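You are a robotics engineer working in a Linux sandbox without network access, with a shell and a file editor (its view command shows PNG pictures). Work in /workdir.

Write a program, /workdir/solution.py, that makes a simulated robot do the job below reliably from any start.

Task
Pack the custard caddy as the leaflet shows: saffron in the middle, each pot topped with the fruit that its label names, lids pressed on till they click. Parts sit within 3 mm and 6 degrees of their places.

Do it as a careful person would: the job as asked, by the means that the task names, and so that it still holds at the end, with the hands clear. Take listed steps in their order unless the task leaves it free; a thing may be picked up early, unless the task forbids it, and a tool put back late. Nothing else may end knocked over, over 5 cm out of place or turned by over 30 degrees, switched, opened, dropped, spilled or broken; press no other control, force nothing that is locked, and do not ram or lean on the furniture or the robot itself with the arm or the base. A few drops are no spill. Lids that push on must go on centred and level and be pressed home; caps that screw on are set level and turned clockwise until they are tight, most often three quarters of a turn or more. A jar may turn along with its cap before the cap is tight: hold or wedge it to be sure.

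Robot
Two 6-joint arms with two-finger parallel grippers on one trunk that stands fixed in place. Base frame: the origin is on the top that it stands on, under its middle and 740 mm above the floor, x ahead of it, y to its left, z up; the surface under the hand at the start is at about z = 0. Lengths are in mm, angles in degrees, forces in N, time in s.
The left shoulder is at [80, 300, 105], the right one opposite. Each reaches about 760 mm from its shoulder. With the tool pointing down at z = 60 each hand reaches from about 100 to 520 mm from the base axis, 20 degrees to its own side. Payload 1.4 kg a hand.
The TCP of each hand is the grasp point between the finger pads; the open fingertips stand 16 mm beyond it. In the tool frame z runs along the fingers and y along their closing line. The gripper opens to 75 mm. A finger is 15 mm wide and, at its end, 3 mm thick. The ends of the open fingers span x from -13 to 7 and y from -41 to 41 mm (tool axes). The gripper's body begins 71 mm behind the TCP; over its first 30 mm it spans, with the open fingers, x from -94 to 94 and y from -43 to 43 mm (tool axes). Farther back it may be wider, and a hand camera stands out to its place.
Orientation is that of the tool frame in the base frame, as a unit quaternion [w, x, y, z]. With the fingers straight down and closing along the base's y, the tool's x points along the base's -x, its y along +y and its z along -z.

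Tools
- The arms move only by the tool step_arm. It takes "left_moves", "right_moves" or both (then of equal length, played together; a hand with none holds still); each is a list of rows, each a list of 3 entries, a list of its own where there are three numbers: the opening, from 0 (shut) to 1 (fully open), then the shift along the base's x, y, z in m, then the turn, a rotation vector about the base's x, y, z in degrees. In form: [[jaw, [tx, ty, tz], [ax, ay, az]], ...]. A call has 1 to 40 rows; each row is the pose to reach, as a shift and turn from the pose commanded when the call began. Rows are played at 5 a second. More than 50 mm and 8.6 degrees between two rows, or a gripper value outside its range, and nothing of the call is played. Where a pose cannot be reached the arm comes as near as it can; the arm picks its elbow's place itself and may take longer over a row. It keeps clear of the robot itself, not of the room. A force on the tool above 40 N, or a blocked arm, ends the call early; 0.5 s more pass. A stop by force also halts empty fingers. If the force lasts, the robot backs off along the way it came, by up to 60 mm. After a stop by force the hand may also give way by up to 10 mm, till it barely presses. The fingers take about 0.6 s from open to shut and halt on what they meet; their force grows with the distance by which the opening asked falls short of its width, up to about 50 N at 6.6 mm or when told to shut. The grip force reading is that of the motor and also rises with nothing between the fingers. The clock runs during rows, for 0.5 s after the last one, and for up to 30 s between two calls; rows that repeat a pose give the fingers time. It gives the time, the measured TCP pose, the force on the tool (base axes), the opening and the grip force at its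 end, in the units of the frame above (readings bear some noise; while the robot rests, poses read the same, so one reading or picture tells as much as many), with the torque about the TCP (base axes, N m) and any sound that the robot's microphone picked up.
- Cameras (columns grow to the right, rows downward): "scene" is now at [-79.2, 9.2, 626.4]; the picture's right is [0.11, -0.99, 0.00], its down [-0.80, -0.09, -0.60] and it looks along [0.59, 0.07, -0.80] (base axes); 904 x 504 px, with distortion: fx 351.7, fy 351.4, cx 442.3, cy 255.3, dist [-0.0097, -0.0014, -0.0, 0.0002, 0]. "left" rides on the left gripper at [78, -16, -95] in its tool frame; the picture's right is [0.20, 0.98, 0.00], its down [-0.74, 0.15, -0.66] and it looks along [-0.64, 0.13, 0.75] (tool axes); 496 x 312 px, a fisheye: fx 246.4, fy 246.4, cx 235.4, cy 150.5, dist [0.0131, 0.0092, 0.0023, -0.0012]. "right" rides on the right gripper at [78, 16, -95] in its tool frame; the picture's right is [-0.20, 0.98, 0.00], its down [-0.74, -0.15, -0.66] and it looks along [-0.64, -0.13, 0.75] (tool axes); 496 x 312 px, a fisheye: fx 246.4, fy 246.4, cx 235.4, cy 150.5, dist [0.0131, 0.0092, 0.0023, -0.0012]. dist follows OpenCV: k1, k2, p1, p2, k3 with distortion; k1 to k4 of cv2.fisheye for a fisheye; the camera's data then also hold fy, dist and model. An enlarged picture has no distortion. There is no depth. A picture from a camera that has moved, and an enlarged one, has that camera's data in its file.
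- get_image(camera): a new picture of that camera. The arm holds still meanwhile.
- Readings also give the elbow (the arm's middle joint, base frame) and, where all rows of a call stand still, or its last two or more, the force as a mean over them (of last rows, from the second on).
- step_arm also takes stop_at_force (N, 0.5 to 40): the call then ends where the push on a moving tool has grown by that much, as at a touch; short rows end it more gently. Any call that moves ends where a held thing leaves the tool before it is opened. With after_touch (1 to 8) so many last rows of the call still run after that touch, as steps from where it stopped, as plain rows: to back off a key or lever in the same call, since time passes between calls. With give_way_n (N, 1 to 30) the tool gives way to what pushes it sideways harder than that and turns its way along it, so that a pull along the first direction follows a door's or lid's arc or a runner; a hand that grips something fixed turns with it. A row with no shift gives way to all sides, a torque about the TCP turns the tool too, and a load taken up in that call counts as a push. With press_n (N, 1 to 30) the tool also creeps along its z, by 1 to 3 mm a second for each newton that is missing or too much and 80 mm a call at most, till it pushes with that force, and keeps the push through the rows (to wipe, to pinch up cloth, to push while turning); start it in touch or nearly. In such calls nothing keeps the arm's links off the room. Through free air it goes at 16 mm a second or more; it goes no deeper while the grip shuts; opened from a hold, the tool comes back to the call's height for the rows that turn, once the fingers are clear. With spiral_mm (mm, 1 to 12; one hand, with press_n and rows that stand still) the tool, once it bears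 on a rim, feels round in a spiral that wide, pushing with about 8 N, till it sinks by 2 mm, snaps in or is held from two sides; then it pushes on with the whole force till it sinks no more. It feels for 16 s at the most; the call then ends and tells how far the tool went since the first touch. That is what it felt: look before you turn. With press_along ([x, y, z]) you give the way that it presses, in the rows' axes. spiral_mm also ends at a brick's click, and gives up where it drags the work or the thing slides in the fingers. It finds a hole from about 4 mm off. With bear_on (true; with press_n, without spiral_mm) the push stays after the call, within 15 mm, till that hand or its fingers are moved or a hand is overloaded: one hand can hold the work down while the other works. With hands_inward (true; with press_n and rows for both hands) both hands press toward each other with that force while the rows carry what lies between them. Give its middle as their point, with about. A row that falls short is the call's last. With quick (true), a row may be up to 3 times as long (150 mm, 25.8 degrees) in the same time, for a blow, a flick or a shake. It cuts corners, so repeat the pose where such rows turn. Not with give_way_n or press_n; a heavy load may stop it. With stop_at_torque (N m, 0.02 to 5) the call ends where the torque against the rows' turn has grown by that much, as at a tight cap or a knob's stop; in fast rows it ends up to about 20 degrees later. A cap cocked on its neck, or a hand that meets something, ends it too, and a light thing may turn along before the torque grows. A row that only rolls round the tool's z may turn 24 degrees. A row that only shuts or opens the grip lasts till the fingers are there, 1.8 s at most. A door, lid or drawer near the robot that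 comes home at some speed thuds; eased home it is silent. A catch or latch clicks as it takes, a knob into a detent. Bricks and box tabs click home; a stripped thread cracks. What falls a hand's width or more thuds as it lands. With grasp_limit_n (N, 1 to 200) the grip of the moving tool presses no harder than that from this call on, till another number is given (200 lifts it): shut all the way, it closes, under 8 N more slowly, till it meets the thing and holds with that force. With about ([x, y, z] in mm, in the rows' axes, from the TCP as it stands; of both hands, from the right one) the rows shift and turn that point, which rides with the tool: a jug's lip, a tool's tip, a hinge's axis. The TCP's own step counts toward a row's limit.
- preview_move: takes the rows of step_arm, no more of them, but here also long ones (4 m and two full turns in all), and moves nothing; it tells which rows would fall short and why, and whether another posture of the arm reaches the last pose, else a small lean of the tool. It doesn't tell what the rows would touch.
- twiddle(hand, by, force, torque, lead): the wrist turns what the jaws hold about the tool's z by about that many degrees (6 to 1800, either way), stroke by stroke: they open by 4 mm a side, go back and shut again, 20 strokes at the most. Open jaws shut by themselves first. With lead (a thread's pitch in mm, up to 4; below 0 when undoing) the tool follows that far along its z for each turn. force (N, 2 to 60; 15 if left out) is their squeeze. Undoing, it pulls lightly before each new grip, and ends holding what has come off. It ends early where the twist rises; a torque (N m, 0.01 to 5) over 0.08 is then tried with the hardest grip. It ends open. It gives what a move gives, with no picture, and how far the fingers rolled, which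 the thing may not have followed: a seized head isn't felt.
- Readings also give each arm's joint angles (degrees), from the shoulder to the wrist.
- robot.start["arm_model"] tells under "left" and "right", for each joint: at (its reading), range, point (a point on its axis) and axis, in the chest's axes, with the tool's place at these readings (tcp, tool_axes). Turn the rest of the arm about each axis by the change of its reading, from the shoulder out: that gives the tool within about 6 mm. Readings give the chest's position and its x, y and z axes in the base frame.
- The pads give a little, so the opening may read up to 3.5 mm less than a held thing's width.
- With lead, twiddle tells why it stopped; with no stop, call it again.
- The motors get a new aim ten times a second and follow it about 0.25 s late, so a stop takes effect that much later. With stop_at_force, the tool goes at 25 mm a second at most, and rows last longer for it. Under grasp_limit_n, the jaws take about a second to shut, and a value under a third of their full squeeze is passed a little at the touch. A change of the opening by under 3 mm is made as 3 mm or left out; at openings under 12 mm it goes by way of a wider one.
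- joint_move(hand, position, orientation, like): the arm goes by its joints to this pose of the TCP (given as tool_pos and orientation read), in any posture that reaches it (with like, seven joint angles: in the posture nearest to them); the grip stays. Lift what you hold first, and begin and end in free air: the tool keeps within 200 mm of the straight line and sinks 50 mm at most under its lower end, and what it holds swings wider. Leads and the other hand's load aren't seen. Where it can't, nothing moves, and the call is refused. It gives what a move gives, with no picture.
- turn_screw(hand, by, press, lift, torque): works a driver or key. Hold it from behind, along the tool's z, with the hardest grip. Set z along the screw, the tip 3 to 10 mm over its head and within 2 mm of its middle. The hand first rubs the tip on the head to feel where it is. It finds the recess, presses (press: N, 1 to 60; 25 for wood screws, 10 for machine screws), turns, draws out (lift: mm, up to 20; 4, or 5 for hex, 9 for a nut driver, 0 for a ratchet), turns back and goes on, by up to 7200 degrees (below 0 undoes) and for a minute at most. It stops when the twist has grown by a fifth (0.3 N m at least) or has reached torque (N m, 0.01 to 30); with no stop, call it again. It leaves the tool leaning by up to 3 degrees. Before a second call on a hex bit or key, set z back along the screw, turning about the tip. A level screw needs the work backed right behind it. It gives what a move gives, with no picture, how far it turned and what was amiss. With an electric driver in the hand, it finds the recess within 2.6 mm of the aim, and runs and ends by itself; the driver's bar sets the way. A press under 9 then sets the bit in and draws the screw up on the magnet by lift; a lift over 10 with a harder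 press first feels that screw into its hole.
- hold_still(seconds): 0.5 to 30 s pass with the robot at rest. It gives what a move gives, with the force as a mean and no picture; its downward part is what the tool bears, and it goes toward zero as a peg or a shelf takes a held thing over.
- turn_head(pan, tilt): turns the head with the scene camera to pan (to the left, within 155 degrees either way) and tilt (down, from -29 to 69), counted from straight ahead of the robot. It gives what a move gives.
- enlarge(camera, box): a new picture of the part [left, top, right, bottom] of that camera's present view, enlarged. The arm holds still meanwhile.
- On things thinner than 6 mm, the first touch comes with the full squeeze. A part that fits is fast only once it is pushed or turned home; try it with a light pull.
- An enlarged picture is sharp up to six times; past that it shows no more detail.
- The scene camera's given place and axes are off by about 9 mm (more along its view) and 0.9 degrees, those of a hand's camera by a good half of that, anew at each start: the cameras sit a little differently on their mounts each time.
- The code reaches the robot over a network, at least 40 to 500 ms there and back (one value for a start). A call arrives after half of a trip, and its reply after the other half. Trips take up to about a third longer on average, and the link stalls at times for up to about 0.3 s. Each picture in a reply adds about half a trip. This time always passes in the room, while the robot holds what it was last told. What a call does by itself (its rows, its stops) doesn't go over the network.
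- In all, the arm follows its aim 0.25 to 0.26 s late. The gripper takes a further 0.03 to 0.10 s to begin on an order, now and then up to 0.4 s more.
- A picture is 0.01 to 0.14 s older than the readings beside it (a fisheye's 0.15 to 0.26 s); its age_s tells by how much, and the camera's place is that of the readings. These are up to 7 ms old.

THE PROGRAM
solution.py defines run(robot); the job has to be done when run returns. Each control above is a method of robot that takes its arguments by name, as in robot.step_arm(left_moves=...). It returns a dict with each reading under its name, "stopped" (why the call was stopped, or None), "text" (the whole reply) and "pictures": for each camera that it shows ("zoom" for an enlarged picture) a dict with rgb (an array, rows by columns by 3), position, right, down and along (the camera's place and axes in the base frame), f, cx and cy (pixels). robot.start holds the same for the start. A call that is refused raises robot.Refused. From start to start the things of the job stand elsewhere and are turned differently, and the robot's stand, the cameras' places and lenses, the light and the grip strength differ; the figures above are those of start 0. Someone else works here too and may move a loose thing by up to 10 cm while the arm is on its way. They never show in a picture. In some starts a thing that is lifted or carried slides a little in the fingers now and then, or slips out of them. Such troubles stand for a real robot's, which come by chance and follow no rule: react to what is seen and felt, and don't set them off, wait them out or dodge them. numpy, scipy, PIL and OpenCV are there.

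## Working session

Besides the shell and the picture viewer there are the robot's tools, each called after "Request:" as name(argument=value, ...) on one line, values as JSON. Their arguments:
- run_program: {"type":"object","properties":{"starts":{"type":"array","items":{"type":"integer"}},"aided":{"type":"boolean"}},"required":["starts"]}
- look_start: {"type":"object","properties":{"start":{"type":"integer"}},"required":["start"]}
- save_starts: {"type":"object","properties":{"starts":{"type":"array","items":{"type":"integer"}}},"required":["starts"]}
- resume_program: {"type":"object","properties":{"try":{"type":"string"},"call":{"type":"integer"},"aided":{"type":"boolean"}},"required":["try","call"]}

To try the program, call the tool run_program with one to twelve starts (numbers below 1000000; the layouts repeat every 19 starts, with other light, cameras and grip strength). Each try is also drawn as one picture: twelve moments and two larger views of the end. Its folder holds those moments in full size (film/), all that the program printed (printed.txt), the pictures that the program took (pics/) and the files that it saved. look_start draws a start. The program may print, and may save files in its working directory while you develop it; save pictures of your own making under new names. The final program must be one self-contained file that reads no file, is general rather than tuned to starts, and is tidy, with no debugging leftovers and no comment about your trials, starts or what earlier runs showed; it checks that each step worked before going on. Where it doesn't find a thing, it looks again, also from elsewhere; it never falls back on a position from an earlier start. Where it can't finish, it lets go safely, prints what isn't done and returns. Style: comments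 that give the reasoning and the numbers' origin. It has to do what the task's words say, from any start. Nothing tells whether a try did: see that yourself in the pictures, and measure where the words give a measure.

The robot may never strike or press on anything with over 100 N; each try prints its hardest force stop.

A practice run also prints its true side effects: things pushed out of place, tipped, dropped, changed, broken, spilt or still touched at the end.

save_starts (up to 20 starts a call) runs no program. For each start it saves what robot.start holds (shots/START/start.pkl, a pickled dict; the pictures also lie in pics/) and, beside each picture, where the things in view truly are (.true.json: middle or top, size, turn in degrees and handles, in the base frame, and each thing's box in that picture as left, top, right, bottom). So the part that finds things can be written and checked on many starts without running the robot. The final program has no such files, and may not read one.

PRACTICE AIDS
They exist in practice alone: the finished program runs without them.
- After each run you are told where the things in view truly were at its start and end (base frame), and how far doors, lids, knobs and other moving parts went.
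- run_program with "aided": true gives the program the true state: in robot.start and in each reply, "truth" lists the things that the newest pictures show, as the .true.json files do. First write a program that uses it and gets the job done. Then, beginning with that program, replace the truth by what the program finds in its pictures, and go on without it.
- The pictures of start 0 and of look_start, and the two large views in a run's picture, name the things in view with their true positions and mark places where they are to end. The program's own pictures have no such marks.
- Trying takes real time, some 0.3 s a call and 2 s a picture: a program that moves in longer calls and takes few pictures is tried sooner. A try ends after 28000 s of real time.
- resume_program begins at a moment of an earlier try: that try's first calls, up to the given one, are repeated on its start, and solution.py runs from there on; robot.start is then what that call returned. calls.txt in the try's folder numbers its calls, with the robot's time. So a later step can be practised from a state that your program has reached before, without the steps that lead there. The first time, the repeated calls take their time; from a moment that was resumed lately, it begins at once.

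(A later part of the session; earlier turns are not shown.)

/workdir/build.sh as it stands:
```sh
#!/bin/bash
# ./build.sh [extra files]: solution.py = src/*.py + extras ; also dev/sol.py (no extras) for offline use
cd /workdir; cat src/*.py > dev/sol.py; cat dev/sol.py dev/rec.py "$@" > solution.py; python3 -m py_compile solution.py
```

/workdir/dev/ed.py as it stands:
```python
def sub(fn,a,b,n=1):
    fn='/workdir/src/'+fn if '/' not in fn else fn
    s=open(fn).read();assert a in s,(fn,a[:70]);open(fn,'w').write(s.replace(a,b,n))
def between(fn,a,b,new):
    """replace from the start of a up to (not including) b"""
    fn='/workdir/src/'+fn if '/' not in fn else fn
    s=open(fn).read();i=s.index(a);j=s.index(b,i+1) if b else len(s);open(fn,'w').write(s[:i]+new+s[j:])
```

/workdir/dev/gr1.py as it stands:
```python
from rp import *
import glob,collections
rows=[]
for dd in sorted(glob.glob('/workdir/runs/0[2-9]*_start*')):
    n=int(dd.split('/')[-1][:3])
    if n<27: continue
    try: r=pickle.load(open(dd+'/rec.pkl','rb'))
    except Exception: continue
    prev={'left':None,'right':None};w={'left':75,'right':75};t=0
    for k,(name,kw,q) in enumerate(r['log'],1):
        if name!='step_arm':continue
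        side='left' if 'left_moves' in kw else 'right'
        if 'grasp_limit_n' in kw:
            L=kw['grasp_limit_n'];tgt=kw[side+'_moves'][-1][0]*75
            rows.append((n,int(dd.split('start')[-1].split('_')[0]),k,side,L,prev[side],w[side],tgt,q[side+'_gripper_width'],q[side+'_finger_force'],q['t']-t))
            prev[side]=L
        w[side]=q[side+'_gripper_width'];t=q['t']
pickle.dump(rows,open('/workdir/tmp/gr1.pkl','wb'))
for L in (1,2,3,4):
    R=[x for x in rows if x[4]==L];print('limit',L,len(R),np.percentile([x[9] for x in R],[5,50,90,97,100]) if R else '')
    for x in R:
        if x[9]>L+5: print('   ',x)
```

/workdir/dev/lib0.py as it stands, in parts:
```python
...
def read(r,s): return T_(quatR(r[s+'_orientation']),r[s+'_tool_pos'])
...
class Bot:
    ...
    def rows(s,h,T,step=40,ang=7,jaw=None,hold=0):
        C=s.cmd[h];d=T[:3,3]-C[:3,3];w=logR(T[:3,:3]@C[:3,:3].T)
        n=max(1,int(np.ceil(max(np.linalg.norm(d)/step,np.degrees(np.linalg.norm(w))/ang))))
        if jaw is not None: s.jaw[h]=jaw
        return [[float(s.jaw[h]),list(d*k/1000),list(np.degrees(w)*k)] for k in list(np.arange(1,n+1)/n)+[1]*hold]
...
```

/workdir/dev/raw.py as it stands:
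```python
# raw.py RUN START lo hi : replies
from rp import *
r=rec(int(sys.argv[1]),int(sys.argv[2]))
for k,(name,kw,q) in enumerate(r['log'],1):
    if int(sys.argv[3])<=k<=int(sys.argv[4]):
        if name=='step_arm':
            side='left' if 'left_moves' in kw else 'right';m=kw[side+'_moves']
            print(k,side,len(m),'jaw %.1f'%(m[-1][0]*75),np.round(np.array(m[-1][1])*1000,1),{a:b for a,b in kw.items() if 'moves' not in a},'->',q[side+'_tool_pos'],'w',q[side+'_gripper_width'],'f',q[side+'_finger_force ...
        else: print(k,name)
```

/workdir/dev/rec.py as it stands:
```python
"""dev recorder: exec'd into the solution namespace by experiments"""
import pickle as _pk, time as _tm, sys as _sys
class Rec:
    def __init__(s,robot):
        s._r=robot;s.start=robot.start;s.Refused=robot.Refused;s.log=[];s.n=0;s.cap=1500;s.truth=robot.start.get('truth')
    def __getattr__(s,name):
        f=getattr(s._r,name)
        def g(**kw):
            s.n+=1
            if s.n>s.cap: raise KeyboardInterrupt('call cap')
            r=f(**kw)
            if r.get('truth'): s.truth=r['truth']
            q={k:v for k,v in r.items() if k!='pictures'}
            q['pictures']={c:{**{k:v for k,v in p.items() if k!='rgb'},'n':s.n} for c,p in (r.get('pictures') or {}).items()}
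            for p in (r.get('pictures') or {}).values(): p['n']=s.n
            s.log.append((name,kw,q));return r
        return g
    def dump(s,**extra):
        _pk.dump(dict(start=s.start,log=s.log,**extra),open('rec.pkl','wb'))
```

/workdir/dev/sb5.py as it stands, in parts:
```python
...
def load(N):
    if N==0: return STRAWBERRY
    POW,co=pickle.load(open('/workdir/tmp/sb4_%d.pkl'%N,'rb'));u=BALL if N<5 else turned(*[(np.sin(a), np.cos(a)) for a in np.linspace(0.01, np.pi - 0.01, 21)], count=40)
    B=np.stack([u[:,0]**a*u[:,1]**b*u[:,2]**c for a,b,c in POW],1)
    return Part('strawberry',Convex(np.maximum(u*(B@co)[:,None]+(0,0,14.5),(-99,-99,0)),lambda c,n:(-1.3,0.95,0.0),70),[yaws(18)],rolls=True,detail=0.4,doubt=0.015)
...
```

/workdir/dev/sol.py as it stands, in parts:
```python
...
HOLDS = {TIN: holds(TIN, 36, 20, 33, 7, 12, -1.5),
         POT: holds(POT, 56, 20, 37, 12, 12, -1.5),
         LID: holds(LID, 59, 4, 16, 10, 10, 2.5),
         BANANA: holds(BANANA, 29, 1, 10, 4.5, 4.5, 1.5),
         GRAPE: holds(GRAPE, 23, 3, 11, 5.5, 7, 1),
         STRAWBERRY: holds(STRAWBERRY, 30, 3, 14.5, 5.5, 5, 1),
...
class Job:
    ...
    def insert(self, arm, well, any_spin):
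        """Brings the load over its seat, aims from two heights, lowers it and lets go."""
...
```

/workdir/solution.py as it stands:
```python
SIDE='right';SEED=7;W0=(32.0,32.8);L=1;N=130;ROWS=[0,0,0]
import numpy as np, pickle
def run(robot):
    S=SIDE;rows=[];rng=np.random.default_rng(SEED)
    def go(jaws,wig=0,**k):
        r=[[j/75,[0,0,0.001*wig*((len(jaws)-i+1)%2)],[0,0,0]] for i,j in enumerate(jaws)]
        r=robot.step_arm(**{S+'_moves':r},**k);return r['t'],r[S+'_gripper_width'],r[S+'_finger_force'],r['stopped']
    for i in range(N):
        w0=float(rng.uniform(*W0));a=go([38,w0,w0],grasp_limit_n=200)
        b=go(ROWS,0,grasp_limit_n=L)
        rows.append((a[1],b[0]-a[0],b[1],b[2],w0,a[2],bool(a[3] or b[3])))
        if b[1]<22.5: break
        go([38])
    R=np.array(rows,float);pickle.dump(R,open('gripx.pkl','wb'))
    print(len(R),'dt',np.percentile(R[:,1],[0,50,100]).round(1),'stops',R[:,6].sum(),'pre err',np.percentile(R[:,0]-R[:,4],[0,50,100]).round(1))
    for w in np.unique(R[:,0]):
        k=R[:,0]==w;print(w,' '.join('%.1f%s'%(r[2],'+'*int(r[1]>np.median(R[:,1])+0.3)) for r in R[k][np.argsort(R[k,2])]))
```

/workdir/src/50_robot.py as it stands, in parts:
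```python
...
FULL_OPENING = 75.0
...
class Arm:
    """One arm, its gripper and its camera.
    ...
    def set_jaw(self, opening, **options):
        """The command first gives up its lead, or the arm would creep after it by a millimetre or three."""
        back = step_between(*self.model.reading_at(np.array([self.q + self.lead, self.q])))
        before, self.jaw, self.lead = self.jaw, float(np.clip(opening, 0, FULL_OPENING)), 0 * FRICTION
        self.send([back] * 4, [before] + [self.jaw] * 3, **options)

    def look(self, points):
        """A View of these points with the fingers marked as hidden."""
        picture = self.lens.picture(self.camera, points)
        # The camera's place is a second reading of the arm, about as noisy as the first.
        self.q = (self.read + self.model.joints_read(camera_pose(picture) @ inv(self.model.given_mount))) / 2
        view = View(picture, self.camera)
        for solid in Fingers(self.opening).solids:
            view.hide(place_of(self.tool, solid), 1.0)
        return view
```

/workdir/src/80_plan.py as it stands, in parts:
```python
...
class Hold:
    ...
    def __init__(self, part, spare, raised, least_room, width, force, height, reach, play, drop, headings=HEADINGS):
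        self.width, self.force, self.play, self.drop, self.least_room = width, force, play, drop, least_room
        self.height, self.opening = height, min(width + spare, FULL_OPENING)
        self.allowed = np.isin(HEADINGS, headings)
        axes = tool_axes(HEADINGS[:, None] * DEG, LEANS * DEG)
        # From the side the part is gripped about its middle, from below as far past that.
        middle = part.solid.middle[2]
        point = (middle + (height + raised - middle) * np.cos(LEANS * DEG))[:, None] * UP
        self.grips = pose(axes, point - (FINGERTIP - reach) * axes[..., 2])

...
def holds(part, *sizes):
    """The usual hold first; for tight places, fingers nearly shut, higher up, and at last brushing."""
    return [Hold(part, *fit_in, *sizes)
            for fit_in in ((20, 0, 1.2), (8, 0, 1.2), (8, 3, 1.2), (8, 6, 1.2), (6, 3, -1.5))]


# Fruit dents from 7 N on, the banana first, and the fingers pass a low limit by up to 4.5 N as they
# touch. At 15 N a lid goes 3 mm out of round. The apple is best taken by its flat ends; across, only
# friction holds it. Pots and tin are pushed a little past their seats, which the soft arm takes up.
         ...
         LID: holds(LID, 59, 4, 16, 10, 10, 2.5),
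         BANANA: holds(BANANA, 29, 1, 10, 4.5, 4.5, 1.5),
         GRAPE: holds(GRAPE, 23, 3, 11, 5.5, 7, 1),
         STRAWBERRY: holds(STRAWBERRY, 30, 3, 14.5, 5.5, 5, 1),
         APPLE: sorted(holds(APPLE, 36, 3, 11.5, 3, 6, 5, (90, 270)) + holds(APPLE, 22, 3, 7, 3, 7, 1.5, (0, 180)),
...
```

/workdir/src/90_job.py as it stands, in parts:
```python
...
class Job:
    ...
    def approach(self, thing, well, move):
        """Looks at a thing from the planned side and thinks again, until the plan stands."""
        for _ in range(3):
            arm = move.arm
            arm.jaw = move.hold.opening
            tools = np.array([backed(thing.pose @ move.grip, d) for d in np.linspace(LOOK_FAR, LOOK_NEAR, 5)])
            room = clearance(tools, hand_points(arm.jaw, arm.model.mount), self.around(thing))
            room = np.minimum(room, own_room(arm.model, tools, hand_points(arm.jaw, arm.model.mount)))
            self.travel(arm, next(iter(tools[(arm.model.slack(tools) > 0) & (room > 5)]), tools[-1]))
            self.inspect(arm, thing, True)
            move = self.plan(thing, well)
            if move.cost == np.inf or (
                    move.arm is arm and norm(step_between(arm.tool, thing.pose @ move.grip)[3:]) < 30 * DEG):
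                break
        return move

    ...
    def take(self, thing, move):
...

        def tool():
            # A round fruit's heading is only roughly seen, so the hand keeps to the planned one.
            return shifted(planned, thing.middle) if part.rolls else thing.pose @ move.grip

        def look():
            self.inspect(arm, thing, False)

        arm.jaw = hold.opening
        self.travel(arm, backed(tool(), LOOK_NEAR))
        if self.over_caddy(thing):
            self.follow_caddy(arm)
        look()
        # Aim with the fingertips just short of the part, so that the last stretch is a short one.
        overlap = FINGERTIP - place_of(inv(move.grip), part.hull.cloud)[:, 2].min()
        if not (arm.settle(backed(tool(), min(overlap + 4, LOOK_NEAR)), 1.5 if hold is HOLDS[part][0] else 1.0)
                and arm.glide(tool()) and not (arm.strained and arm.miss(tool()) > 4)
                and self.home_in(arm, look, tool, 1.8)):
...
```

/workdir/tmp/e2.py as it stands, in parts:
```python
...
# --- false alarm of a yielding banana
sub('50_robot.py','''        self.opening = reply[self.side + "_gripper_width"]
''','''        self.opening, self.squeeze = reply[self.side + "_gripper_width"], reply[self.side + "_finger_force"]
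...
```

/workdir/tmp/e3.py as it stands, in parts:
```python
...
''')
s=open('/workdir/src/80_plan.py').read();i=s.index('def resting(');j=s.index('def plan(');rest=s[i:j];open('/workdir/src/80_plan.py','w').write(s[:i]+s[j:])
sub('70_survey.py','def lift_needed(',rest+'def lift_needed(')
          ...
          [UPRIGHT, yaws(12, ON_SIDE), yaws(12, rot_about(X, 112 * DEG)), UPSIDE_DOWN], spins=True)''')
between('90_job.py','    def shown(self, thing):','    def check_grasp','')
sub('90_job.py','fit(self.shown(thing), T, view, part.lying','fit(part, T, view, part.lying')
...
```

Request:
resume_program(try="045_start248", call=451)

```text
start 248: the program ran to its end; ended at 906 s after 119 calls; force stops 0; side effects: fc banana broken; fc banana is still touched; picture: runs/055_start248/film.png
truly, at the start (base frame, mm): custard caddy middle [317.0, -100.0, 15.0], turned -90.0 degrees; saffron tin middle [234.0, 286.0, 30.0], turned -171.0 degrees; custard pot middle [177.0, 111.0, 32.0], turned 10.0 degrees; custard pot middle [289.0, 169.0, 37.0], turned 169.0 degrees; custard pot middle [160.0, 211.0, 27.0], turned 101.0 degrees; custard pot middle [368.0, 171.0, 37.0], turned 90.0 degrees; ripe strawberry middle [147.0, -181.0, 14.0], turned 153.0 degrees; seedless grape middle [161.0, -249.0, 11.0], turned 36.0 degrees; apple piece middle [238.0, -302.0, 21.0], turned -143.0 degrees; banana slice middle [235.0, 34.0, 13.0], turned 9.0 degrees; dome lid middle [262.0, -424.0, 32.0], turned 98.0 degrees; dome lid middle [297.0, -576.0, 27.0], turned 19.0 degrees; dome lid middle [373.0, -417.0, 32.0], turned 87.0 degrees; dome lid middle [390.0, -500.0, 32.0], turned -113.0 degrees; pot board middle [318.0, 175.0, 5.0], turned -90.0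 degrees; lid board middle [323.0, -419.0, 5.0], turned -93.0 degrees
truly, at the end (base frame, mm): custard caddy middle [318.0, -100.0, 15.0], turned -90.0 degrees; saffron tin middle [319.0, -100.0, 31.0], turned 99.0 degrees; custard pot middle [371.0, -150.0, 38.0], turned 157.0 degrees; custard pot middle [369.0, -50.0, 38.0], turned -176.0 degrees; custard pot middle [270.0, -49.0, 38.0], turned -55.0 degrees; custard pot middle [269.0, -150.0, 38.0], turned 10.0 degrees; ripe strawberry middle [270.0, -50.0, 69.0], turned -88.0 degrees; seedless grape middle [270.0, -150.0, 66.0], turned 158.0 degrees; apple piece middle [370.0, -50.0, 66.0], turned -90.0 degrees; banana slice middle [382.0, -104.0, 37.0], turned 123.0 degrees; dome lid middle [297.0, -576.0, 27.0], turned 19.0 degrees; dome lid middle [373.0, -417.0, 32.0], turned 87.0 degrees; caddy leaflet middle [562.0, -98.0, 133.0], turned -90.0 degrees; lemon wedge middle [318.0, 83.0, 20.0], turned 175.0 degrees; pot board middle [318.0, 175.0, 5.0], turned -90.0 degrees; lid board middle [323.0, -419.0, 5.0], turned -93.0 degrees
40 dt [1.3 1.5 2. ] stops 0.0 pre err [-0.5  0.1  0.5]
31.6 24.8
31.7 27.8
31.9 25.0 25.4 25.4 27.9
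32.0 23.5+ 23.5+ 23.7+ 23.8+
32.1 23.7
32.2 22.6+ 23.7+ 25.0 25.0 25.4
32.4 25.0 25.5 26.7 26.7
32.5 21.4+ 23.9 25.0 25.0 25.0 25.1 25.1
32.8 25.2 25.2 25.2 25.4 27.0
32.9 22.6 27.0
33.0 24.3+
33.1 26.4 26.4 26.5 26.5 26.5
```

```bash
cd /workdir && python3 -c "
import pickle,numpy as np
R=pickle.load(open('runs/050_start248/gripx.pkl','rb'))[:68]
o=pickle.load(open('runs/048_start248/'+[f for f in __import__('os').listdir('runs/048_start248') if f.endswith('pkl')][0],'rb')) if 0 else None
for r in R[np.argsort(R[:,0])]: print('%.1f>%.1f%s'%(r[0],r[4],'+' if r[1]-(r[0]-r[4])/17.5>1.55 else ''),end=' ')
"; cd dev; python3 gr1.py 2>&1 | tail -30
```

```text
40.6>27.6 40.6>25.2 40.6>27.8 40.7>27.8 40.8>26.3 41.0>23.7+ 41.1>23.7+ 41.2>23.7+ 41.3>26.7 41.3>23.9+ 41.3>23.9+ 41.3>26.7 41.5>25.1 41.6>25.2 41.6>26.9+ 42.0>27.2 42.2>26.5+ 42.6>26.9 42.8>27.0 42.9>23.7+ 42.9>27.0 42.9>27.0 43.2>27.3 43.2>23.8+ 43.2>27.3 43.3>27.4 43.6>27.7 43.9>24.6+ 43.9>20.7+ 44.1>24.7+ 44.1>26.5+ 44.2>26.1+ 44.2>26.5 44.5>26.7 44.6>25.1 44.9>27.0 44.9>25.4 45.1>26.5 45.2>26.5 45.2>26.7 45.6>26.8 45.8>27.9 45.8>26.9 45.8>27.9+ 45.9>27.0 46.0>27.2 46.1>24.2+ 46.1>27.3 46.1>27.2 46.3>27.6 46.5>27.6 46.7>27.8 46.8>27.9 46.9>25.4 47.3>25.0 47.3>25.0+ 47.5>25.1 47.5>25.1 47.5>25.1 47.5>25.1 47.6>25.1 47.8>25.4 48.1>27.3+ 48.1>26.5 48.1>26.5 48.2>27.3 48.4>26.5 48.9>27.0 limit 1 32 [ 0.955  2.65   6.03  15.607 15.7  ]
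    (33, 224, 18, 'left', 1, 1, 43.5, 0.0, 35.0, 6.2, 2.5)
    (33, 224, 166, 'right', 1, 1, 46.9, 0.0, 28.1, 6.1, 3.1000000000000227)
    (44, 245, 30, 'left', 1, 1, 48.9, 0.0, 23.1, 15.7, 3.6999999999999886)
    (45, 248, 110, 'right', 1, 10, 48.9, 0.0, 22.4, 15.6, 3.3999999999999773)
limit 2 14 [1.76  5.05  6.27  6.483 6.6  ]
limit 3 456 [ 1.9  4.4  6.8  7.3 21. ]
    (30, 16, 325, 'left', 3, 20, 50.4, 0.0, 22.5, 21.0, 3.3999999999999773)
    (31, 205, 276, 'left', 3, 20, 50.4, 0.0, 20.4, 8.7, 4.0)
    (31, 206, 436, 'right', 3, 3, 41.8, 0.0, 21.0, 19.6, 2.8999999999999773)
    (31, 207, 324, 'left', 3, 3, 39.0, 0.0, 27.9, 18.3, 2.8999999999999773)
    (31, 212, 499, 'left', 3, 3, 37.6, 0.0, 21.8, 16.0, 3.199999999999932)
    (32, 221, 338, 'left', 3, 3, 37.8, 0.0, 25.8, 17.4, 3.1000000000000227)
    (37, 233, 619, 'left', 3, 3, 55.6, 0.0, 0.0, 16.6, 4.900000000000091)
limit 4 236 [ 2.975  4.75   6.6    7.2   43.5  ]
    (30, 24, 424, 'right', 4, 3, 75.0, 0.0, 54.6, 17.5, 3.5)
    (37, 231, 669, 'left', 4, 3, 74.6, 0.0, 0.0, 42.9, 6.099999999999909)
    (37, 231, 741, 'right', 4, 4, 75.0, 0.0, 0.0, 43.0, 6.399999999999864)
    (37, 235, 927, 'left', 4, 4, 75.0, 0.0, 0.0, 43.5, 6.7000000000000455)
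```

```bash
cd /workdir && cat > dev/gripx.py <<'EOF'
import numpy as np, pickle
def run(robot):
    S=SIDE;rows=[];rng=np.random.default_rng(SEED)
    def go(jaws,wig=0,**k):
        r=[[j/75,[0,0,0.001*wig*((len(jaws)-i+1)%2)],[0,0,0]] for i,j in enumerate(jaws)]
        r=robot.step_arm(**{S+'_moves':r},**k);return r['t'],r[S+'_gripper_width'],r[S+'_finger_force'],r['stopped']
    for i in range(N):
        w0=W0[i%len(W0)];a=go([w0,w0])
        b=go([w0]+ROWS,0,grasp_limit_n=L)
        rows.append((a[1],b[0]-a[0],b[1],b[2],w0,a[2],bool(a[3] or b[3])))
        if b[1]<22: break
    go([45])
    R=np.array(rows,float);pickle.dump(R,open('gripx.pkl','wb'))
    print(len(R),'stops',R[:,6].sum(),'pre err',np.percentile(R[:,0]-R[:,4],[0,50,100]).round(1))
    for w in W0:
        k=R[:,4]==w
        if k.any(): print(w,' '.join('%.1f%s'%(r[2],'+'*int(r[1]>np.median(R[k,1])+0.3)) for r in R[k][np.argsort(R[k,2])]))
EOF
(echo "SIDE='right';SEED=7;W0=(47.9,35.9,38.9);L=1;N=180;ROWS=[0,0,0]"; cat dev/gripx.py) > solution.py
```

```text
(no output)
```

Request:
resume_program(try="045_start248", call=451)

```text
start 248: the program ran to its end; ended at 1363 s after 361 calls; force stops 0; side effects: none; picture: runs/056_start248/film.png
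truly, at the start (base frame, mm): custard caddy middle [317.0, -100.0, 15.0], turned -90.0 degrees; saffron tin middle [234.0, 286.0, 30.0], turned -171.0 degrees; custard pot middle [177.0, 111.0, 32.0], turned 10.0 degrees; custard pot middle [289.0, 169.0, 37.0], turned 169.0 degrees; custard pot middle [160.0, 211.0, 27.0], turned 101.0 degrees; custard pot middle [368.0, 171.0, 37.0], turned 90.0 degrees; ripe strawberry middle [147.0, -181.0, 14.0], turned 153.0 degrees; seedless grape middle [161.0, -249.0, 11.0], turned 36.0 degrees; apple piece middle [238.0, -302.0, 21.0], turned -143.0 degrees; banana slice middle [235.0, 34.0, 13.0], turned 9.0 degrees; dome lid middle [262.0, -424.0, 32.0], turned 98.0 degrees; dome lid middle [297.0, -576.0, 27.0], turned 19.0 degrees; dome lid middle [373.0, -417.0, 32.0], turned 87.0 degrees; dome lid middle [390.0, -500.0, 32.0], turned -113.0 degrees; pot board middle [318.0, 175.0, 5.0], turned -90.0 degrees; lid board middle [323.0, -419.0, 5.0], turned -93.0 degrees
truly, at the end (base frame, mm): custard caddy middle [318.0, -100.0, 15.0], turned -90.0 degrees; saffron tin middle [319.0, -100.0, 31.0], turned 99.0 degrees; custard pot middle [371.0, -150.0, 38.0], turned 157.0 degrees; custard pot middle [369.0, -50.0, 38.0], turned -176.0 degrees; custard pot middle [270.0, -49.0, 38.0], turned -55.0 degrees; custard pot middle [269.0, -150.0, 38.0], turned 10.0 degrees; ripe strawberry middle [270.0, -50.0, 69.0], turned -88.0 degrees; seedless grape middle [270.0, -150.0, 66.0], turned 158.0 degrees; apple piece middle [370.0, -50.0, 66.0], turned -90.0 degrees; banana slice middle [382.0, -102.0, 37.0], turned 118.0 degrees; dome lid middle [297.0, -576.0, 27.0], turned 19.0 degrees; dome lid middle [373.0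, -417.0, 32.0], turned 87.0 degrees; caddy leaflet middle [562.0, -98.0, 133.0], turned -90.0 degrees; lemon wedge middle [318.0, 83.0, 20.0], turned 175.0 degrees; pot board middle [318.0, 175.0, 5.0], turned -90.0 degrees; lid board middle [323.0, -419.0, 5.0], turned -93.0 degrees
180 stops 0.0 pre err [-0.5  0.2  1. ]
47.9 25.0 25.0 25.0 25.0 25.0 25.1 25.1 25.1 25.1 25.1 25.1 25.1 25.1 25.1 25.1 25.1 25.1 25.1 25.1 25.2 25.2 25.2 25.4 25.4 26.4 26.4 26.4 26.4 26.4 26.4 26.5 26.5 26.5 26.5 26.5 26.5 26.5 26.5 26.7 26.7 26.7 26.7 26.7 26.7 26.7 26.7 26.7 26.7 26.7 26.7 26.7 26.7 26.7 26.8 26.8 26.8 26.9 27.0 27.2 27.6
35.9 24.1+ 25.0 25.0 25.0 25.1 25.1 25.1 25.1 25.1 25.1 25.1 25.1 25.1 25.1 25.1 25.2 25.2 25.2 25.2 25.2 25.2 25.4 25.4 25.4 26.4 26.4 26.4 26.4 26.4 26.4 26.4 26.5 26.5 26.5 26.5 26.5 26.5 26.7 26.7 26.7 26.7 26.7 26.7+ 26.7 26.7 26.9 26.9 27.0 27.0 27.2 27.3 27.3 27.3 27.3 27.3 27.3 27.3+ 27.3 27.4 27.4
38.9 25.0 25.0 25.0 25.0 25.0 25.1 25.1 25.1 25.2 25.2 25.2 25.2 25.2 25.2 25.4 25.4 26.3 26.4 26.4 26.4 26.4 26.4 26.4 26.5 26.5 26.5 26.5 26.5 26.5 26.5 26.5 26.7 26.7 26.7 26.7 26.7 26.7 26.7 26.7 26.7 26.7 26.7 26.7 26.7 26.7 26.7 26.7 26.8 26.9 27.3 27.3 27.3 27.3 27.3 27.3 27.4 27.4 27.6 27.6 27.6
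```

```bash
cd /workdir && (echo "SIDE='left';SEED=7;W0=(47.9,35.9,32.9);L=1;N=150;ROWS=[0,0,0]"; cat dev/gripx.py) > solution.py
```

```text
(no output)
```

Request:
resume_program(try="039_start245", call=285)

```text
start 245: the program ran to its end; ended at 480 s after 27 calls; force stops 0; side effects: fc banana broken; picture: runs/057_start245/film.png
truly, at the start (base frame, mm): custard caddy middle [317.0, 0.0, 15.0], turned -90.0 degrees; saffron tin middle [214.0, 129.0, 25.0], turned 175.0 degrees; custard pot middle [483.0, 284.0, 27.0], turned -61.0 degrees; custard pot middle [268.0, 271.0, 37.0], turned 90.0 degrees; custard pot middle [355.0, 416.0, 34.0], turned 64.0 degrees; custard pot middle [361.0, 320.0, 37.0], turned 13.0 degrees; ripe strawberry middle [164.0, -107.0, 14.0], turned 43.0 degrees; seedless grape middle [221.0, -129.0, 11.0], turned -79.0 degrees; apple piece middle [171.0, -162.0, 11.0], turned 165.0 degrees; banana slice middle [265.0, 400.0, 18.0], turned -91.0 degrees; dome lid middle [268.0, -271.0, 32.0], turned 90.0 degrees; dome lid middle [285.0, -399.0, 32.0], turned -61.0 degrees; dome lid middle [368.0, -271.0, 32.0], turned 90.0 degrees; dome lid middle [371.0, -160.0, 32.0], turned -90.0 degrees; pot board middle [318.0, 275.0, 5.0], turned -90.0 degrees; lid board middle [318.0, -275.0, 5.0], turned -90.0 degrees
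truly, at the end (base frame, mm): custard caddy middle [318.0, 0.0, 15.0], turned -90.0 degrees; saffron tin middle [321.0, 0.0, 31.0], turned -119.0 degrees; custard pot middle [270.0, 50.0, 38.0], turned -130.0 degrees; custard pot middle [269.0, -50.0, 38.0], turned -29.0 degrees; custard pot middle [369.0, 50.0, 38.0], turned -69.0 degrees; custard pot middle [369.0, -50.0, 38.0], turned -51.0 degrees; ripe strawberry middle [270.0, 48.0, 69.0], turned -83.0 degrees; seedless grape middle [221.0, -129.0, 11.0], turned -79.0 degrees; apple piece middle [369.0, 50.0, 66.0], turned -90.0 degrees; banana slice middle [265.0, 400.0, 18.0], turned -88.0 degrees; dome lid middle [268.0, -271.0, 32.0], turned 90.0 degrees; dome lid middle [285.0, -399.0, 32.0], turned -61.0 degrees; dome lid middle [368.0, -271.0, 32.0], turned 90.0 degrees; dome lid middle [371.0, -160.0, 32.0], turned -90.0 degrees; pot board middle [318.0, 275.0, 5.0], turned -90.0 degrees; lemon wedge middle [318.0, 182.0, 20.0], turned 175.0 degrees
13 stops 0.0 pre err [-0.5  0.1  0.4]
47.9 21.9+ 22.2 25.2 26.4 26.7
35.9 24.3 25.2 25.2 27.3
32.9 22.2+ 26.4 27.6 27.6
```

```bash
cd /workdir && python3 -c "
import pickle,numpy as np
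np.set_printoptions(precision=1,suppress=True,linewidth=150)
print(pickle.load(open('runs/057_start245/gripx.pkl','rb'))[:,:4])"
```

```text
[[48.3  2.8 26.4  1.2]
 [35.4  2.  25.2  2.5]
 [33.   1.7 26.4  1.6]
 [47.4  2.6 25.2  3. ]
 [36.   1.8 27.3  1.2]
 [33.3  1.6 27.6  1.2]
 [47.4  2.8 26.7  1.4]
 [35.7  1.8 25.2  3. ]
 [33.3  1.6 27.6  1.3]
 [47.4  3.1 22.2 11. ]
 [36.   2.  24.3  2. ]
 [33.3  2.3 22.2  3.8]
 [48.   3.3 21.9  4.4]]
```

```bash
cd /workdir && python3 - <<'EOF'
s=open('dev/gripx.py').read()
s=s[:s.index("    for w in W0:\n        k=R")]+'''    for w in np.unique(R[:,0]):
        k=R[:,0]==w;slow=R[k,1]-(R[k,0]-R[k,2])/17.5>np.median(R[:,1]-(R[:,0]-R[:,2])/17.5)+0.25
        u,c=np.unique(R[k,2][~slow].round(),return_counts=True)
        print(w,' '.join('%dx%d'%(b,a) for a,b in zip(u,c)),'| slow',R[k,2][slow])
    print(R[-3:,:4].round(1).tolist())
'''
open('dev/gripx.py','w').write(s)
EOF
(echo "SIDE='left';SEED=7;W0=(48.2,36.2,33.2,39.2);L=1;N=200;ROWS=[0,0,0]"; cat dev/gripx.py) > solution.py
```

```text
(no output)
```

Request:
resume_program(try="039_start245", call=285)

```text
start 245: the program ran to its end; ended at 1095 s after 401 calls; force stops 0; side effects: none; picture: runs/058_start245/film.png
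truly, at the start (base frame, mm): custard caddy middle [317.0, 0.0, 15.0], turned -90.0 degrees; saffron tin middle [214.0, 129.0, 25.0], turned 175.0 degrees; custard pot middle [483.0, 284.0, 27.0], turned -61.0 degrees; custard pot middle [268.0, 271.0, 37.0], turned 90.0 degrees; custard pot middle [355.0, 416.0, 34.0], turned 64.0 degrees; custard pot middle [361.0, 320.0, 37.0], turned 13.0 degrees; ripe strawberry middle [164.0, -107.0, 14.0], turned 43.0 degrees; seedless grape middle [221.0, -129.0, 11.0], turned -79.0 degrees; apple piece middle [171.0, -162.0, 11.0], turned 165.0 degrees; banana slice middle [265.0, 400.0, 18.0], turned -91.0 degrees; dome lid middle [268.0, -271.0, 32.0], turned 90.0 degrees; dome lid middle [285.0, -399.0, 32.0], turned -61.0 degrees; dome lid middle [368.0, -271.0, 32.0], turned 90.0 degrees; dome lid middle [371.0, -160.0, 32.0], turned -90.0 degrees; pot board middle [318.0, 275.0, 5.0], turned -90.0 degrees; lid board middle [318.0, -275.0, 5.0], turned -90.0 degrees
truly, at the end (base frame, mm): custard caddy middle [318.0, 0.0, 15.0], turned -90.0 degrees; saffron tin middle [321.0, 0.0, 31.0], turned -119.0 degrees; custard pot middle [270.0, 50.0, 38.0], turned -130.0 degrees; custard pot middle [269.0, -50.0, 38.0], turned -29.0 degrees; custard pot middle [369.0, 50.0, 38.0], turned -69.0 degrees; custard pot middle [369.0, -50.0, 38.0], turned -51.0 degrees; ripe strawberry middle [270.0, 48.0, 69.0], turned -83.0 degrees; seedless grape middle [221.0, -129.0, 11.0], turned -79.0 degrees; apple piece middle [369.0, 50.0, 66.0], turned -90.0 degrees; banana slice middle [265.0, 400.0, 18.0], turned -88.0 degrees; dome lid middle [268.0, -271.0, 32.0], turned 90.0 degrees; dome lid middle [285.0, -399.0, 32.0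], turned -61.0 degrees; dome lid middle [368.0, -271.0, 32.0], turned 90.0 degrees; dome lid middle [371.0, -160.0, 32.0], turned -90.0 degrees; pot board middle [318.0, 275.0, 5.0], turned -90.0 degrees; lemon wedge middle [318.0, 183.0, 20.0], turned 175.0 degrees
200 stops 0.0 pre err [-0.5  0.1  1. ]
32.7 5x25 4x26 1x27 | slow []
33.0 8x26 3x27 | slow []
33.3 6x27 2x28 | slow []
33.6 17x27 4x28 | slow []
35.7 1x25 2x26 1x27 | slow []
36.0 10x26 1x27 | slow []
36.3 9x27 4x28 | slow []
36.6 16x27 6x28 | slow []
38.7 8x25 1x26 2x27 | slow []
39.0 8x26 5x27 | slow []
39.3 12x27 2x28 | slow []
39.6 11x27 1x28 | slow []
47.7 4x25 4x26 1x27 | slow []
48.0 7x26 1x27 | slow []
48.3 13x27 5x28 | slow []
48.6 12x27 2x28 | slow []
49.2 1x27 | slow []
[[36.6, 2.0, 27.0, 1.7], [33.0, 1.6, 27.0, 0.8], [39.0, 2.0, 27.3, 1.2]]
```

```bash
cd /workdir && grep -n -B4 "^257 gripped" runs/039_start245/trace.txt | cut -c1-150; sed -n 254,258p runs/039_start245/calls.txt; cat > dev/gripy.py <<'EOF'
import numpy as np, pickle
def run(robot):
    S=SIDE;rows=[];rng=np.random.default_rng(SEED)
    def go(jaws,**k):
        r=robot.step_arm(**{S+'_moves':[[j/75,[0,0,0],[0,0,0]] for j in jaws]},**k);return r['t'],r[S+'_gripper_width'],r[S+'_finger_force'],r['stopped']
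    for i in range(N):
        w0=float(rng.uniform(*W0));a=go([w0,w0])
        b=go([w0,0,0,0],grasp_limit_n=L)
        rows.append((a[1],b[0]-a[0],b[1],b[2],w0,a[2],bool(a[3] or b[3])))
        if b[1]<10: break
    go([45])
    R=np.array(rows,float);pickle.dump(R,open('gripx.pkl','wb'))
    slow=R[:,1]-(R[:,0]-R[:,2])/17.5;slow=slow>np.median(slow)+0.25
    print(len(R),'slow',slow.sum(),'f',np.percentile(R[:,3],[0,25,50,75,95,100]).round(1),'w by 10s',[round(np.median(R[k:k+10,2]),1) for k in range(0,len(R),10)])
    print(' '.join('%d:%.1f/%.0f'%(i,R[i,2],R[i,3]) for i in np.flatnonzero(slow)))
EOF
```

```text
132-251 inspect strawberry sc 0.67 sh 1.00 d [-0.8 -0.1  0.2] [0.  0.  2.8] tilt 0
133-253 inspect strawberry sc 0.78 sh 1.00 d [ 0.4 -0.1  0.9] [ 0.   0.  -1.9] tilt 0
134-256 inspect strawberry sc 0.75 sh 1.00 d [-0.7  0.3 -0.9] [ 0.   0.  -0.6] tilt 0
135-256 before grip [ 1.5  0.7 -0.7] [-0.   0.1  0.2] F [-0.7, 0.5, 0.8] w 50.4   
136:257 gripped w 30.3 f 3.8
254 391.4 s step_arm
255 393.2 s step_arm
256 393.3 s enlarge
257 396.1 s step_arm
258 398.3 s step_arm
```

```bash
cd /workdir && grep -n "plan" runs/039_start245/trace.txt | sed -n 8,10p | cut -c1-120; (echo "SIDE='right';SEED=7;W0=(38,50);L=3;N=150"; cat dev/gripy.py) > solution.py; python3 - <<'EOF'
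import pickle
import sys; sys.path.insert(0,'dev')
EOF
cd dev && python3 raw.py 039 245 257 257 | cut -c1-300
```

```text
131:249 plan strawberry strawberry cost 6.9 left final (True, False, 0) lean 15 at [ 169. -107.   15.]
148:277 plan banana banana cost 9.1 left final (True, True, 0) lean 15 at [264. 401.  18.]
162:315 plan banana banana cost 7.1 left final (True, True, 0) lean 22 at [262. 401.  19.]
257 left 4 jaw 0.0 [ 0.8 -0.3  2.3] {'grasp_limit_n': 3} -> [156.3, -116.4, 29.3] w 30.3 f 3.8 F [-0.7, 1.7, 1.3]  
```

```bash
cd /workdir && (echo "SIDE='left';SEED=7;W0=(38,50);L=3;N=150"; cat dev/gripy.py) > solution.py
```

```text
(no output)
```

Request:
resume_program(try="039_start245", call=256)

```text
start 245: the program ran to its end; ended at 945 s after 301 calls; force stops 0; side effects: fc strawberry broken; picture: runs/059_start245/film.png
truly, at the start (base frame, mm): custard caddy middle [317.0, 0.0, 15.0], turned -90.0 degrees; saffron tin middle [214.0, 129.0, 25.0], turned 175.0 degrees; custard pot middle [483.0, 284.0, 27.0], turned -61.0 degrees; custard pot middle [268.0, 271.0, 37.0], turned 90.0 degrees; custard pot middle [355.0, 416.0, 34.0], turned 64.0 degrees; custard pot middle [361.0, 320.0, 37.0], turned 13.0 degrees; ripe strawberry middle [164.0, -107.0, 14.0], turned 43.0 degrees; seedless grape middle [221.0, -129.0, 11.0], turned -79.0 degrees; apple piece middle [171.0, -162.0, 11.0], turned 165.0 degrees; banana slice middle [265.0, 400.0, 18.0], turned -91.0 degrees; dome lid middle [268.0, -271.0, 32.0], turned 90.0 degrees; dome lid middle [285.0, -399.0, 32.0], turned -61.0 degrees; dome lid middle [368.0, -271.0, 32.0], turned 90.0 degrees; dome lid middle [371.0, -160.0, 32.0], turned -90.0 degrees;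 pot board middle [318.0, 275.0, 5.0], turned -90.0 degrees; lid board middle [318.0, -275.0, 5.0], turned -90.0 degrees
truly, at the end (base frame, mm): custard caddy middle [318.0, 0.0, 15.0], turned -90.0 degrees; custard pot middle [270.0, 50.0, 38.0], turned -130.0 degrees; custard pot middle [269.0, -50.0, 38.0], turned -29.0 degrees; custard pot middle [369.0, 50.0, 38.0], turned -69.0 degrees; custard pot middle [369.0, -50.0, 38.0], turned -51.0 degrees; ripe strawberry middle [169.0, -104.0, 14.0], turned 42.0 degrees; seedless grape middle [221.0, -129.0, 11.0], turned -79.0 degrees; banana slice middle [265.0, 400.0, 18.0], turned -91.0 degrees; dome lid middle [268.0, -271.0, 32.0], turned 90.0 degrees; dome lid middle [285.0, -399.0, 32.0], turned -61.0 degrees; dome lid middle [368.0, -271.0, 32.0], turned 90.0 degrees; dome lid middle [371.0, -160.0, 32.0], turned -90.0 degrees; lid board middle [318.0, -275.0, 5.0], turned -90.0 degrees; lemon wedge middle [318.0, 182.0, 20.0], turned 175.0 degrees; pot board middle [318.0, 275.0, 5.0], turned -90.0 degrees; caddy leaflet middle [573.0, 2.0, 133.0], turned -89.0 degrees
150 slow 23 f [ 1.6  3.3  4.5  5.6  6.9 17.9] w by 10s [np.float64(29.7), np.float64(29.2), np.float64(28.6), np.float64(28.2), np.float64(27.9), np.float64(27.6), np.float64(28.2), np.float64(28.0), np.float64(27.6), np.float64(27.6), np.float64(27.8), np.float64(27.8), np.float64(27.6), np.float64(27.8), np.float64(27.9)]
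18:28.5/6 22:28.2/6 27:27.9/7 36:27.6/6 42:27.3/7 52:27.6/6 56:27.3/7 75:27.3/7 80:27.3/7 81:27.9/4 86:27.3/7 94:27.3/6 96:27.3/7 98:27.0/7 109:27.3/6 115:27.3/6 116:27.3/6 120:27.6/5 126:27.3/6 131:27.3/6 138:27.6/5 144:27.9/5 146:27.6/6
```

```bash
cd /workdir && python3 -c "
import pickle,numpy as np
R=pickle.load(open('runs/059_start245/gripx.pkl','rb'))
print(' '.join('%.1f>%.1f/%.0f'%(r[0],r[2],r[3]) for r in R[:45]))"; (echo "SIDE='left';SEED=7;W0=(38,50);L=1;N=150"; cat dev/gripy.py | sed 's/round(np.median(R\[k:k+10,2\]),1)/float(np.median(R[k:k+10,2]).round(1))/') > solution.py
```

```text
46.5>30.9/3 48.9>30.3/3 47.4>29.7/5 40.8>28.2/3 41.4>29.4/4 48.3>29.7/2 37.8>29.1/6 48.0>29.7/3 47.7>30.0/2 44.1>29.1/5 41.1>29.1/4 41.1>29.7/3 40.8>29.4/4 43.5>29.4/4 44.4>29.4/4 44.4>29.7/3 49.8>29.1/5 47.1>29.1/4 45.3>28.5/6 49.5>28.8/5 40.8>28.8/4 39.9>28.8/5 45.0>28.2/6 38.1>28.8/4 39.0>28.2/6 44.4>29.7/2 43.5>28.5/4 48.6>27.9/7 45.9>28.2/6 44.4>28.8/3 43.8>28.5/4 40.8>28.5/5 38.4>27.0/18 40.2>28.2/5 46.2>28.2/4 40.2>28.2/5 42.3>27.6/6 37.8>28.5/4 48.3>27.9/6 39.9>27.9/5 41.1>26.7/18 48.9>27.9/5 44.1>27.3/7 48.3>27.6/6 45.6>27.9/5
```

Request:
resume_program(try="039_start245", call=256)

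```text
start 245: the program ran to its end; ended at 914 s after 301 calls; force stops 0; side effects: none; picture: runs/060_start245/film.png
truly, at the start (base frame, mm): custard caddy middle [317.0, 0.0, 15.0], turned -90.0 degrees; saffron tin middle [214.0, 129.0, 25.0], turned 175.0 degrees; custard pot middle [483.0, 284.0, 27.0], turned -61.0 degrees; custard pot middle [268.0, 271.0, 37.0], turned 90.0 degrees; custard pot middle [355.0, 416.0, 34.0], turned 64.0 degrees; custard pot middle [361.0, 320.0, 37.0], turned 13.0 degrees; ripe strawberry middle [164.0, -107.0, 14.0], turned 43.0 degrees; seedless grape middle [221.0, -129.0, 11.0], turned -79.0 degrees; apple piece middle [171.0, -162.0, 11.0], turned 165.0 degrees; banana slice middle [265.0, 400.0, 18.0], turned -91.0 degrees; dome lid middle [268.0, -271.0, 32.0], turned 90.0 degrees; dome lid middle [285.0, -399.0, 32.0], turned -61.0 degrees; dome lid middle [368.0, -271.0, 32.0], turned 90.0 degrees; dome lid middle [371.0, -160.0, 32.0], turned -90.0 degrees; pot board middle [318.0, 275.0, 5.0], turned -90.0 degrees; lid board middle [318.0, -275.0, 5.0], turned -90.0 degrees
truly, at the end (base frame, mm): custard caddy middle [318.0, 0.0, 15.0], turned -90.0 degrees; saffron tin middle [321.0, 0.0, 31.0], turned -119.0 degrees; custard pot middle [270.0, 50.0, 38.0], turned -130.0 degrees; custard pot middle [269.0, -50.0, 38.0], turned -29.0 degrees; custard pot middle [369.0, 50.0, 38.0], turned -69.0 degrees; custard pot middle [369.0, -50.0, 38.0], turned -51.0 degrees; ripe strawberry middle [167.0, -105.0, 14.0], turned 42.0 degrees; seedless grape middle [221.0, -129.0, 11.0], turned -79.0 degrees; banana slice middle [265.0, 400.0, 18.0], turned -91.0 degrees; dome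 lid middle [268.0, -271.0, 32.0], turned 90.0 degrees; dome lid middle [285.0, -399.0, 32.0], turned -61.0 degrees; dome lid middle [368.0, -271.0, 32.0], turned 90.0 degrees; dome lid middle [371.0, -160.0, 32.0], turned -90.0 degrees; lid board middle [318.0, -275.0, 5.0], turned -90.0 degrees; lemon wedge middle [318.0, 182.0, 20.0], turned 175.0 degrees; pot board middle [318.0, 275.0, 5.0], turned -90.0 degrees
150 slow 3 f [ 0.3  1.3  2.2  3.6  5.1 19.7] w by 10s [31.5, 31.5, 31.2, 31.0, 29.7, 29.8, 30.2, 30.2, 30.3, 29.6, 29.8, 29.2, 29.8, 29.7, 29.0]
113:28.8/6 114:28.5/5 115:28.5/6
```

```bash
cd /workdir/dev && python3 - <<'EOF'
from ed import sub
sub('80_plan.py','''        self.height, self.opening = height, min(width + spare, FULL_OPENING)
''','''        self.height, self.opening = height, min(width + spare, FULL_OPENING)
        if part is BANANA:
            # Under a limit the fingers shut in steps of 3 mm. A step that only grazes the soft slice is
            # followed by a double one, which dents it; from these openings they go from clear to firm.
            self.opening = 3 * round(self.opening / 3) + 0.2
''')
sub('80_plan.py','''# Fruit dents from 7 N on, the banana first, and the fingers pass a low limit by up to 4.5 N as they
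# touch. At 15 N''','''# Soft fruit dents from 7 N on, and the fingers pass a low limit by up to 4.5 N as they touch, so it
# gets the lowest. At 15 N''')
sub('80_plan.py','holds(BANANA, 29, 1, 10, 4.5, 4.5, 1.5)','holds(BANANA, 29, 1, 10, 4.5, 4.2, 1.5)')
sub('80_plan.py','holds(GRAPE, 23, 3,','holds(GRAPE, 23, 1,')
sub('80_plan.py','holds(STRAWBERRY, 30, 3,','holds(STRAWBERRY, 30, 1,')
sub('50_robot.py','''    def look(self, points):''','''    def open_to(self, opening):
        """Sets the empty fingers, with no limit on their force: under one they would stop up to 1.7 mm out."""
        if opening != self.jaw:
            self.set_jaw(opening, grasp_limit_n=200)

    def look(self, points):''')
sub('90_job.py','''            arm.jaw = move.hold.opening
''','''            arm.open_to(move.hold.opening)
''')
sub('90_job.py','''        arm.jaw = hold.opening
''','''        arm.open_to(hold.opening)
''')
EOF
grep -n -A6 "^# Soft fruit" ../src/80_plan.py
```

```text
95:# Soft fruit dents from 7 N on, and the fingers pass a low limit by up to 4.5 N as they touch, so it
96-# gets the lowest. At 15 N a lid goes 3 mm out of round. The apple is best taken by its flat ends; across, only
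97-# friction holds it. Pots and tin are pushed a little past their seats, which the soft arm takes up.
98-#                     width, force, height, reach, play, drop
99-HOLDS = {TIN: holds(TIN, 36, 20, 33, 7, 12, -1.5),
100-         POT: holds(POT, 56, 20, 37, 12, 12, -1.5),
101-         LID: holds(LID, 59, 4, 16, 10, 10, 2.5),
```

```bash
cd /workdir && ./build.sh dev/trace.py && python3 -m pyflakes dev/sol.py 2>&1 | head; python3 -c "import sys; sys.path.insert(0,'dev'); import sol; print([h.opening for h in sol.HOLDS[sol.BANANA]])"; cat dev/score.py
```

```text
python3.13: No module named pyflakes
[48.2, 36.2, 36.2, 36.2, 36.2]
# end errors from the last truths of aided runs: score.py RUN
from ap1 import *
import glob
n=int(sys.argv[1]);np.set_printoptions(precision=1,suppress=True,linewidth=200)
for d in sorted(glob.glob('/workdir/runs/%03d_start*'%n),key=lambda d:int(d.split('start')[1])):
    s=int(d.split('start')[1]);r=rec(n,s);last={}
    for name,kw,q in r['log']:
        for x in q.get('truth') or []: last[x['name']]=x
    try: C=true_caddy(r)
    except Exception: print(s,'?');continue
    o=[]
    for nm,w in WELLS.items():
        x=last[NM[nm]];e=place_of(inv(C),x['centre'])[:2]-w;o.append('%s %.1f%s%s'%(nm[:3],norm(e),' t%d'%x['tilt'] if x['tilt']>3 else '',' y%d'%((x['yaw']-yaw_of(C)/DEG+180)%360-180) if nm in('apple','strawberry') else ''))
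    print(s,len(r['log']),' | '.join(o))
```

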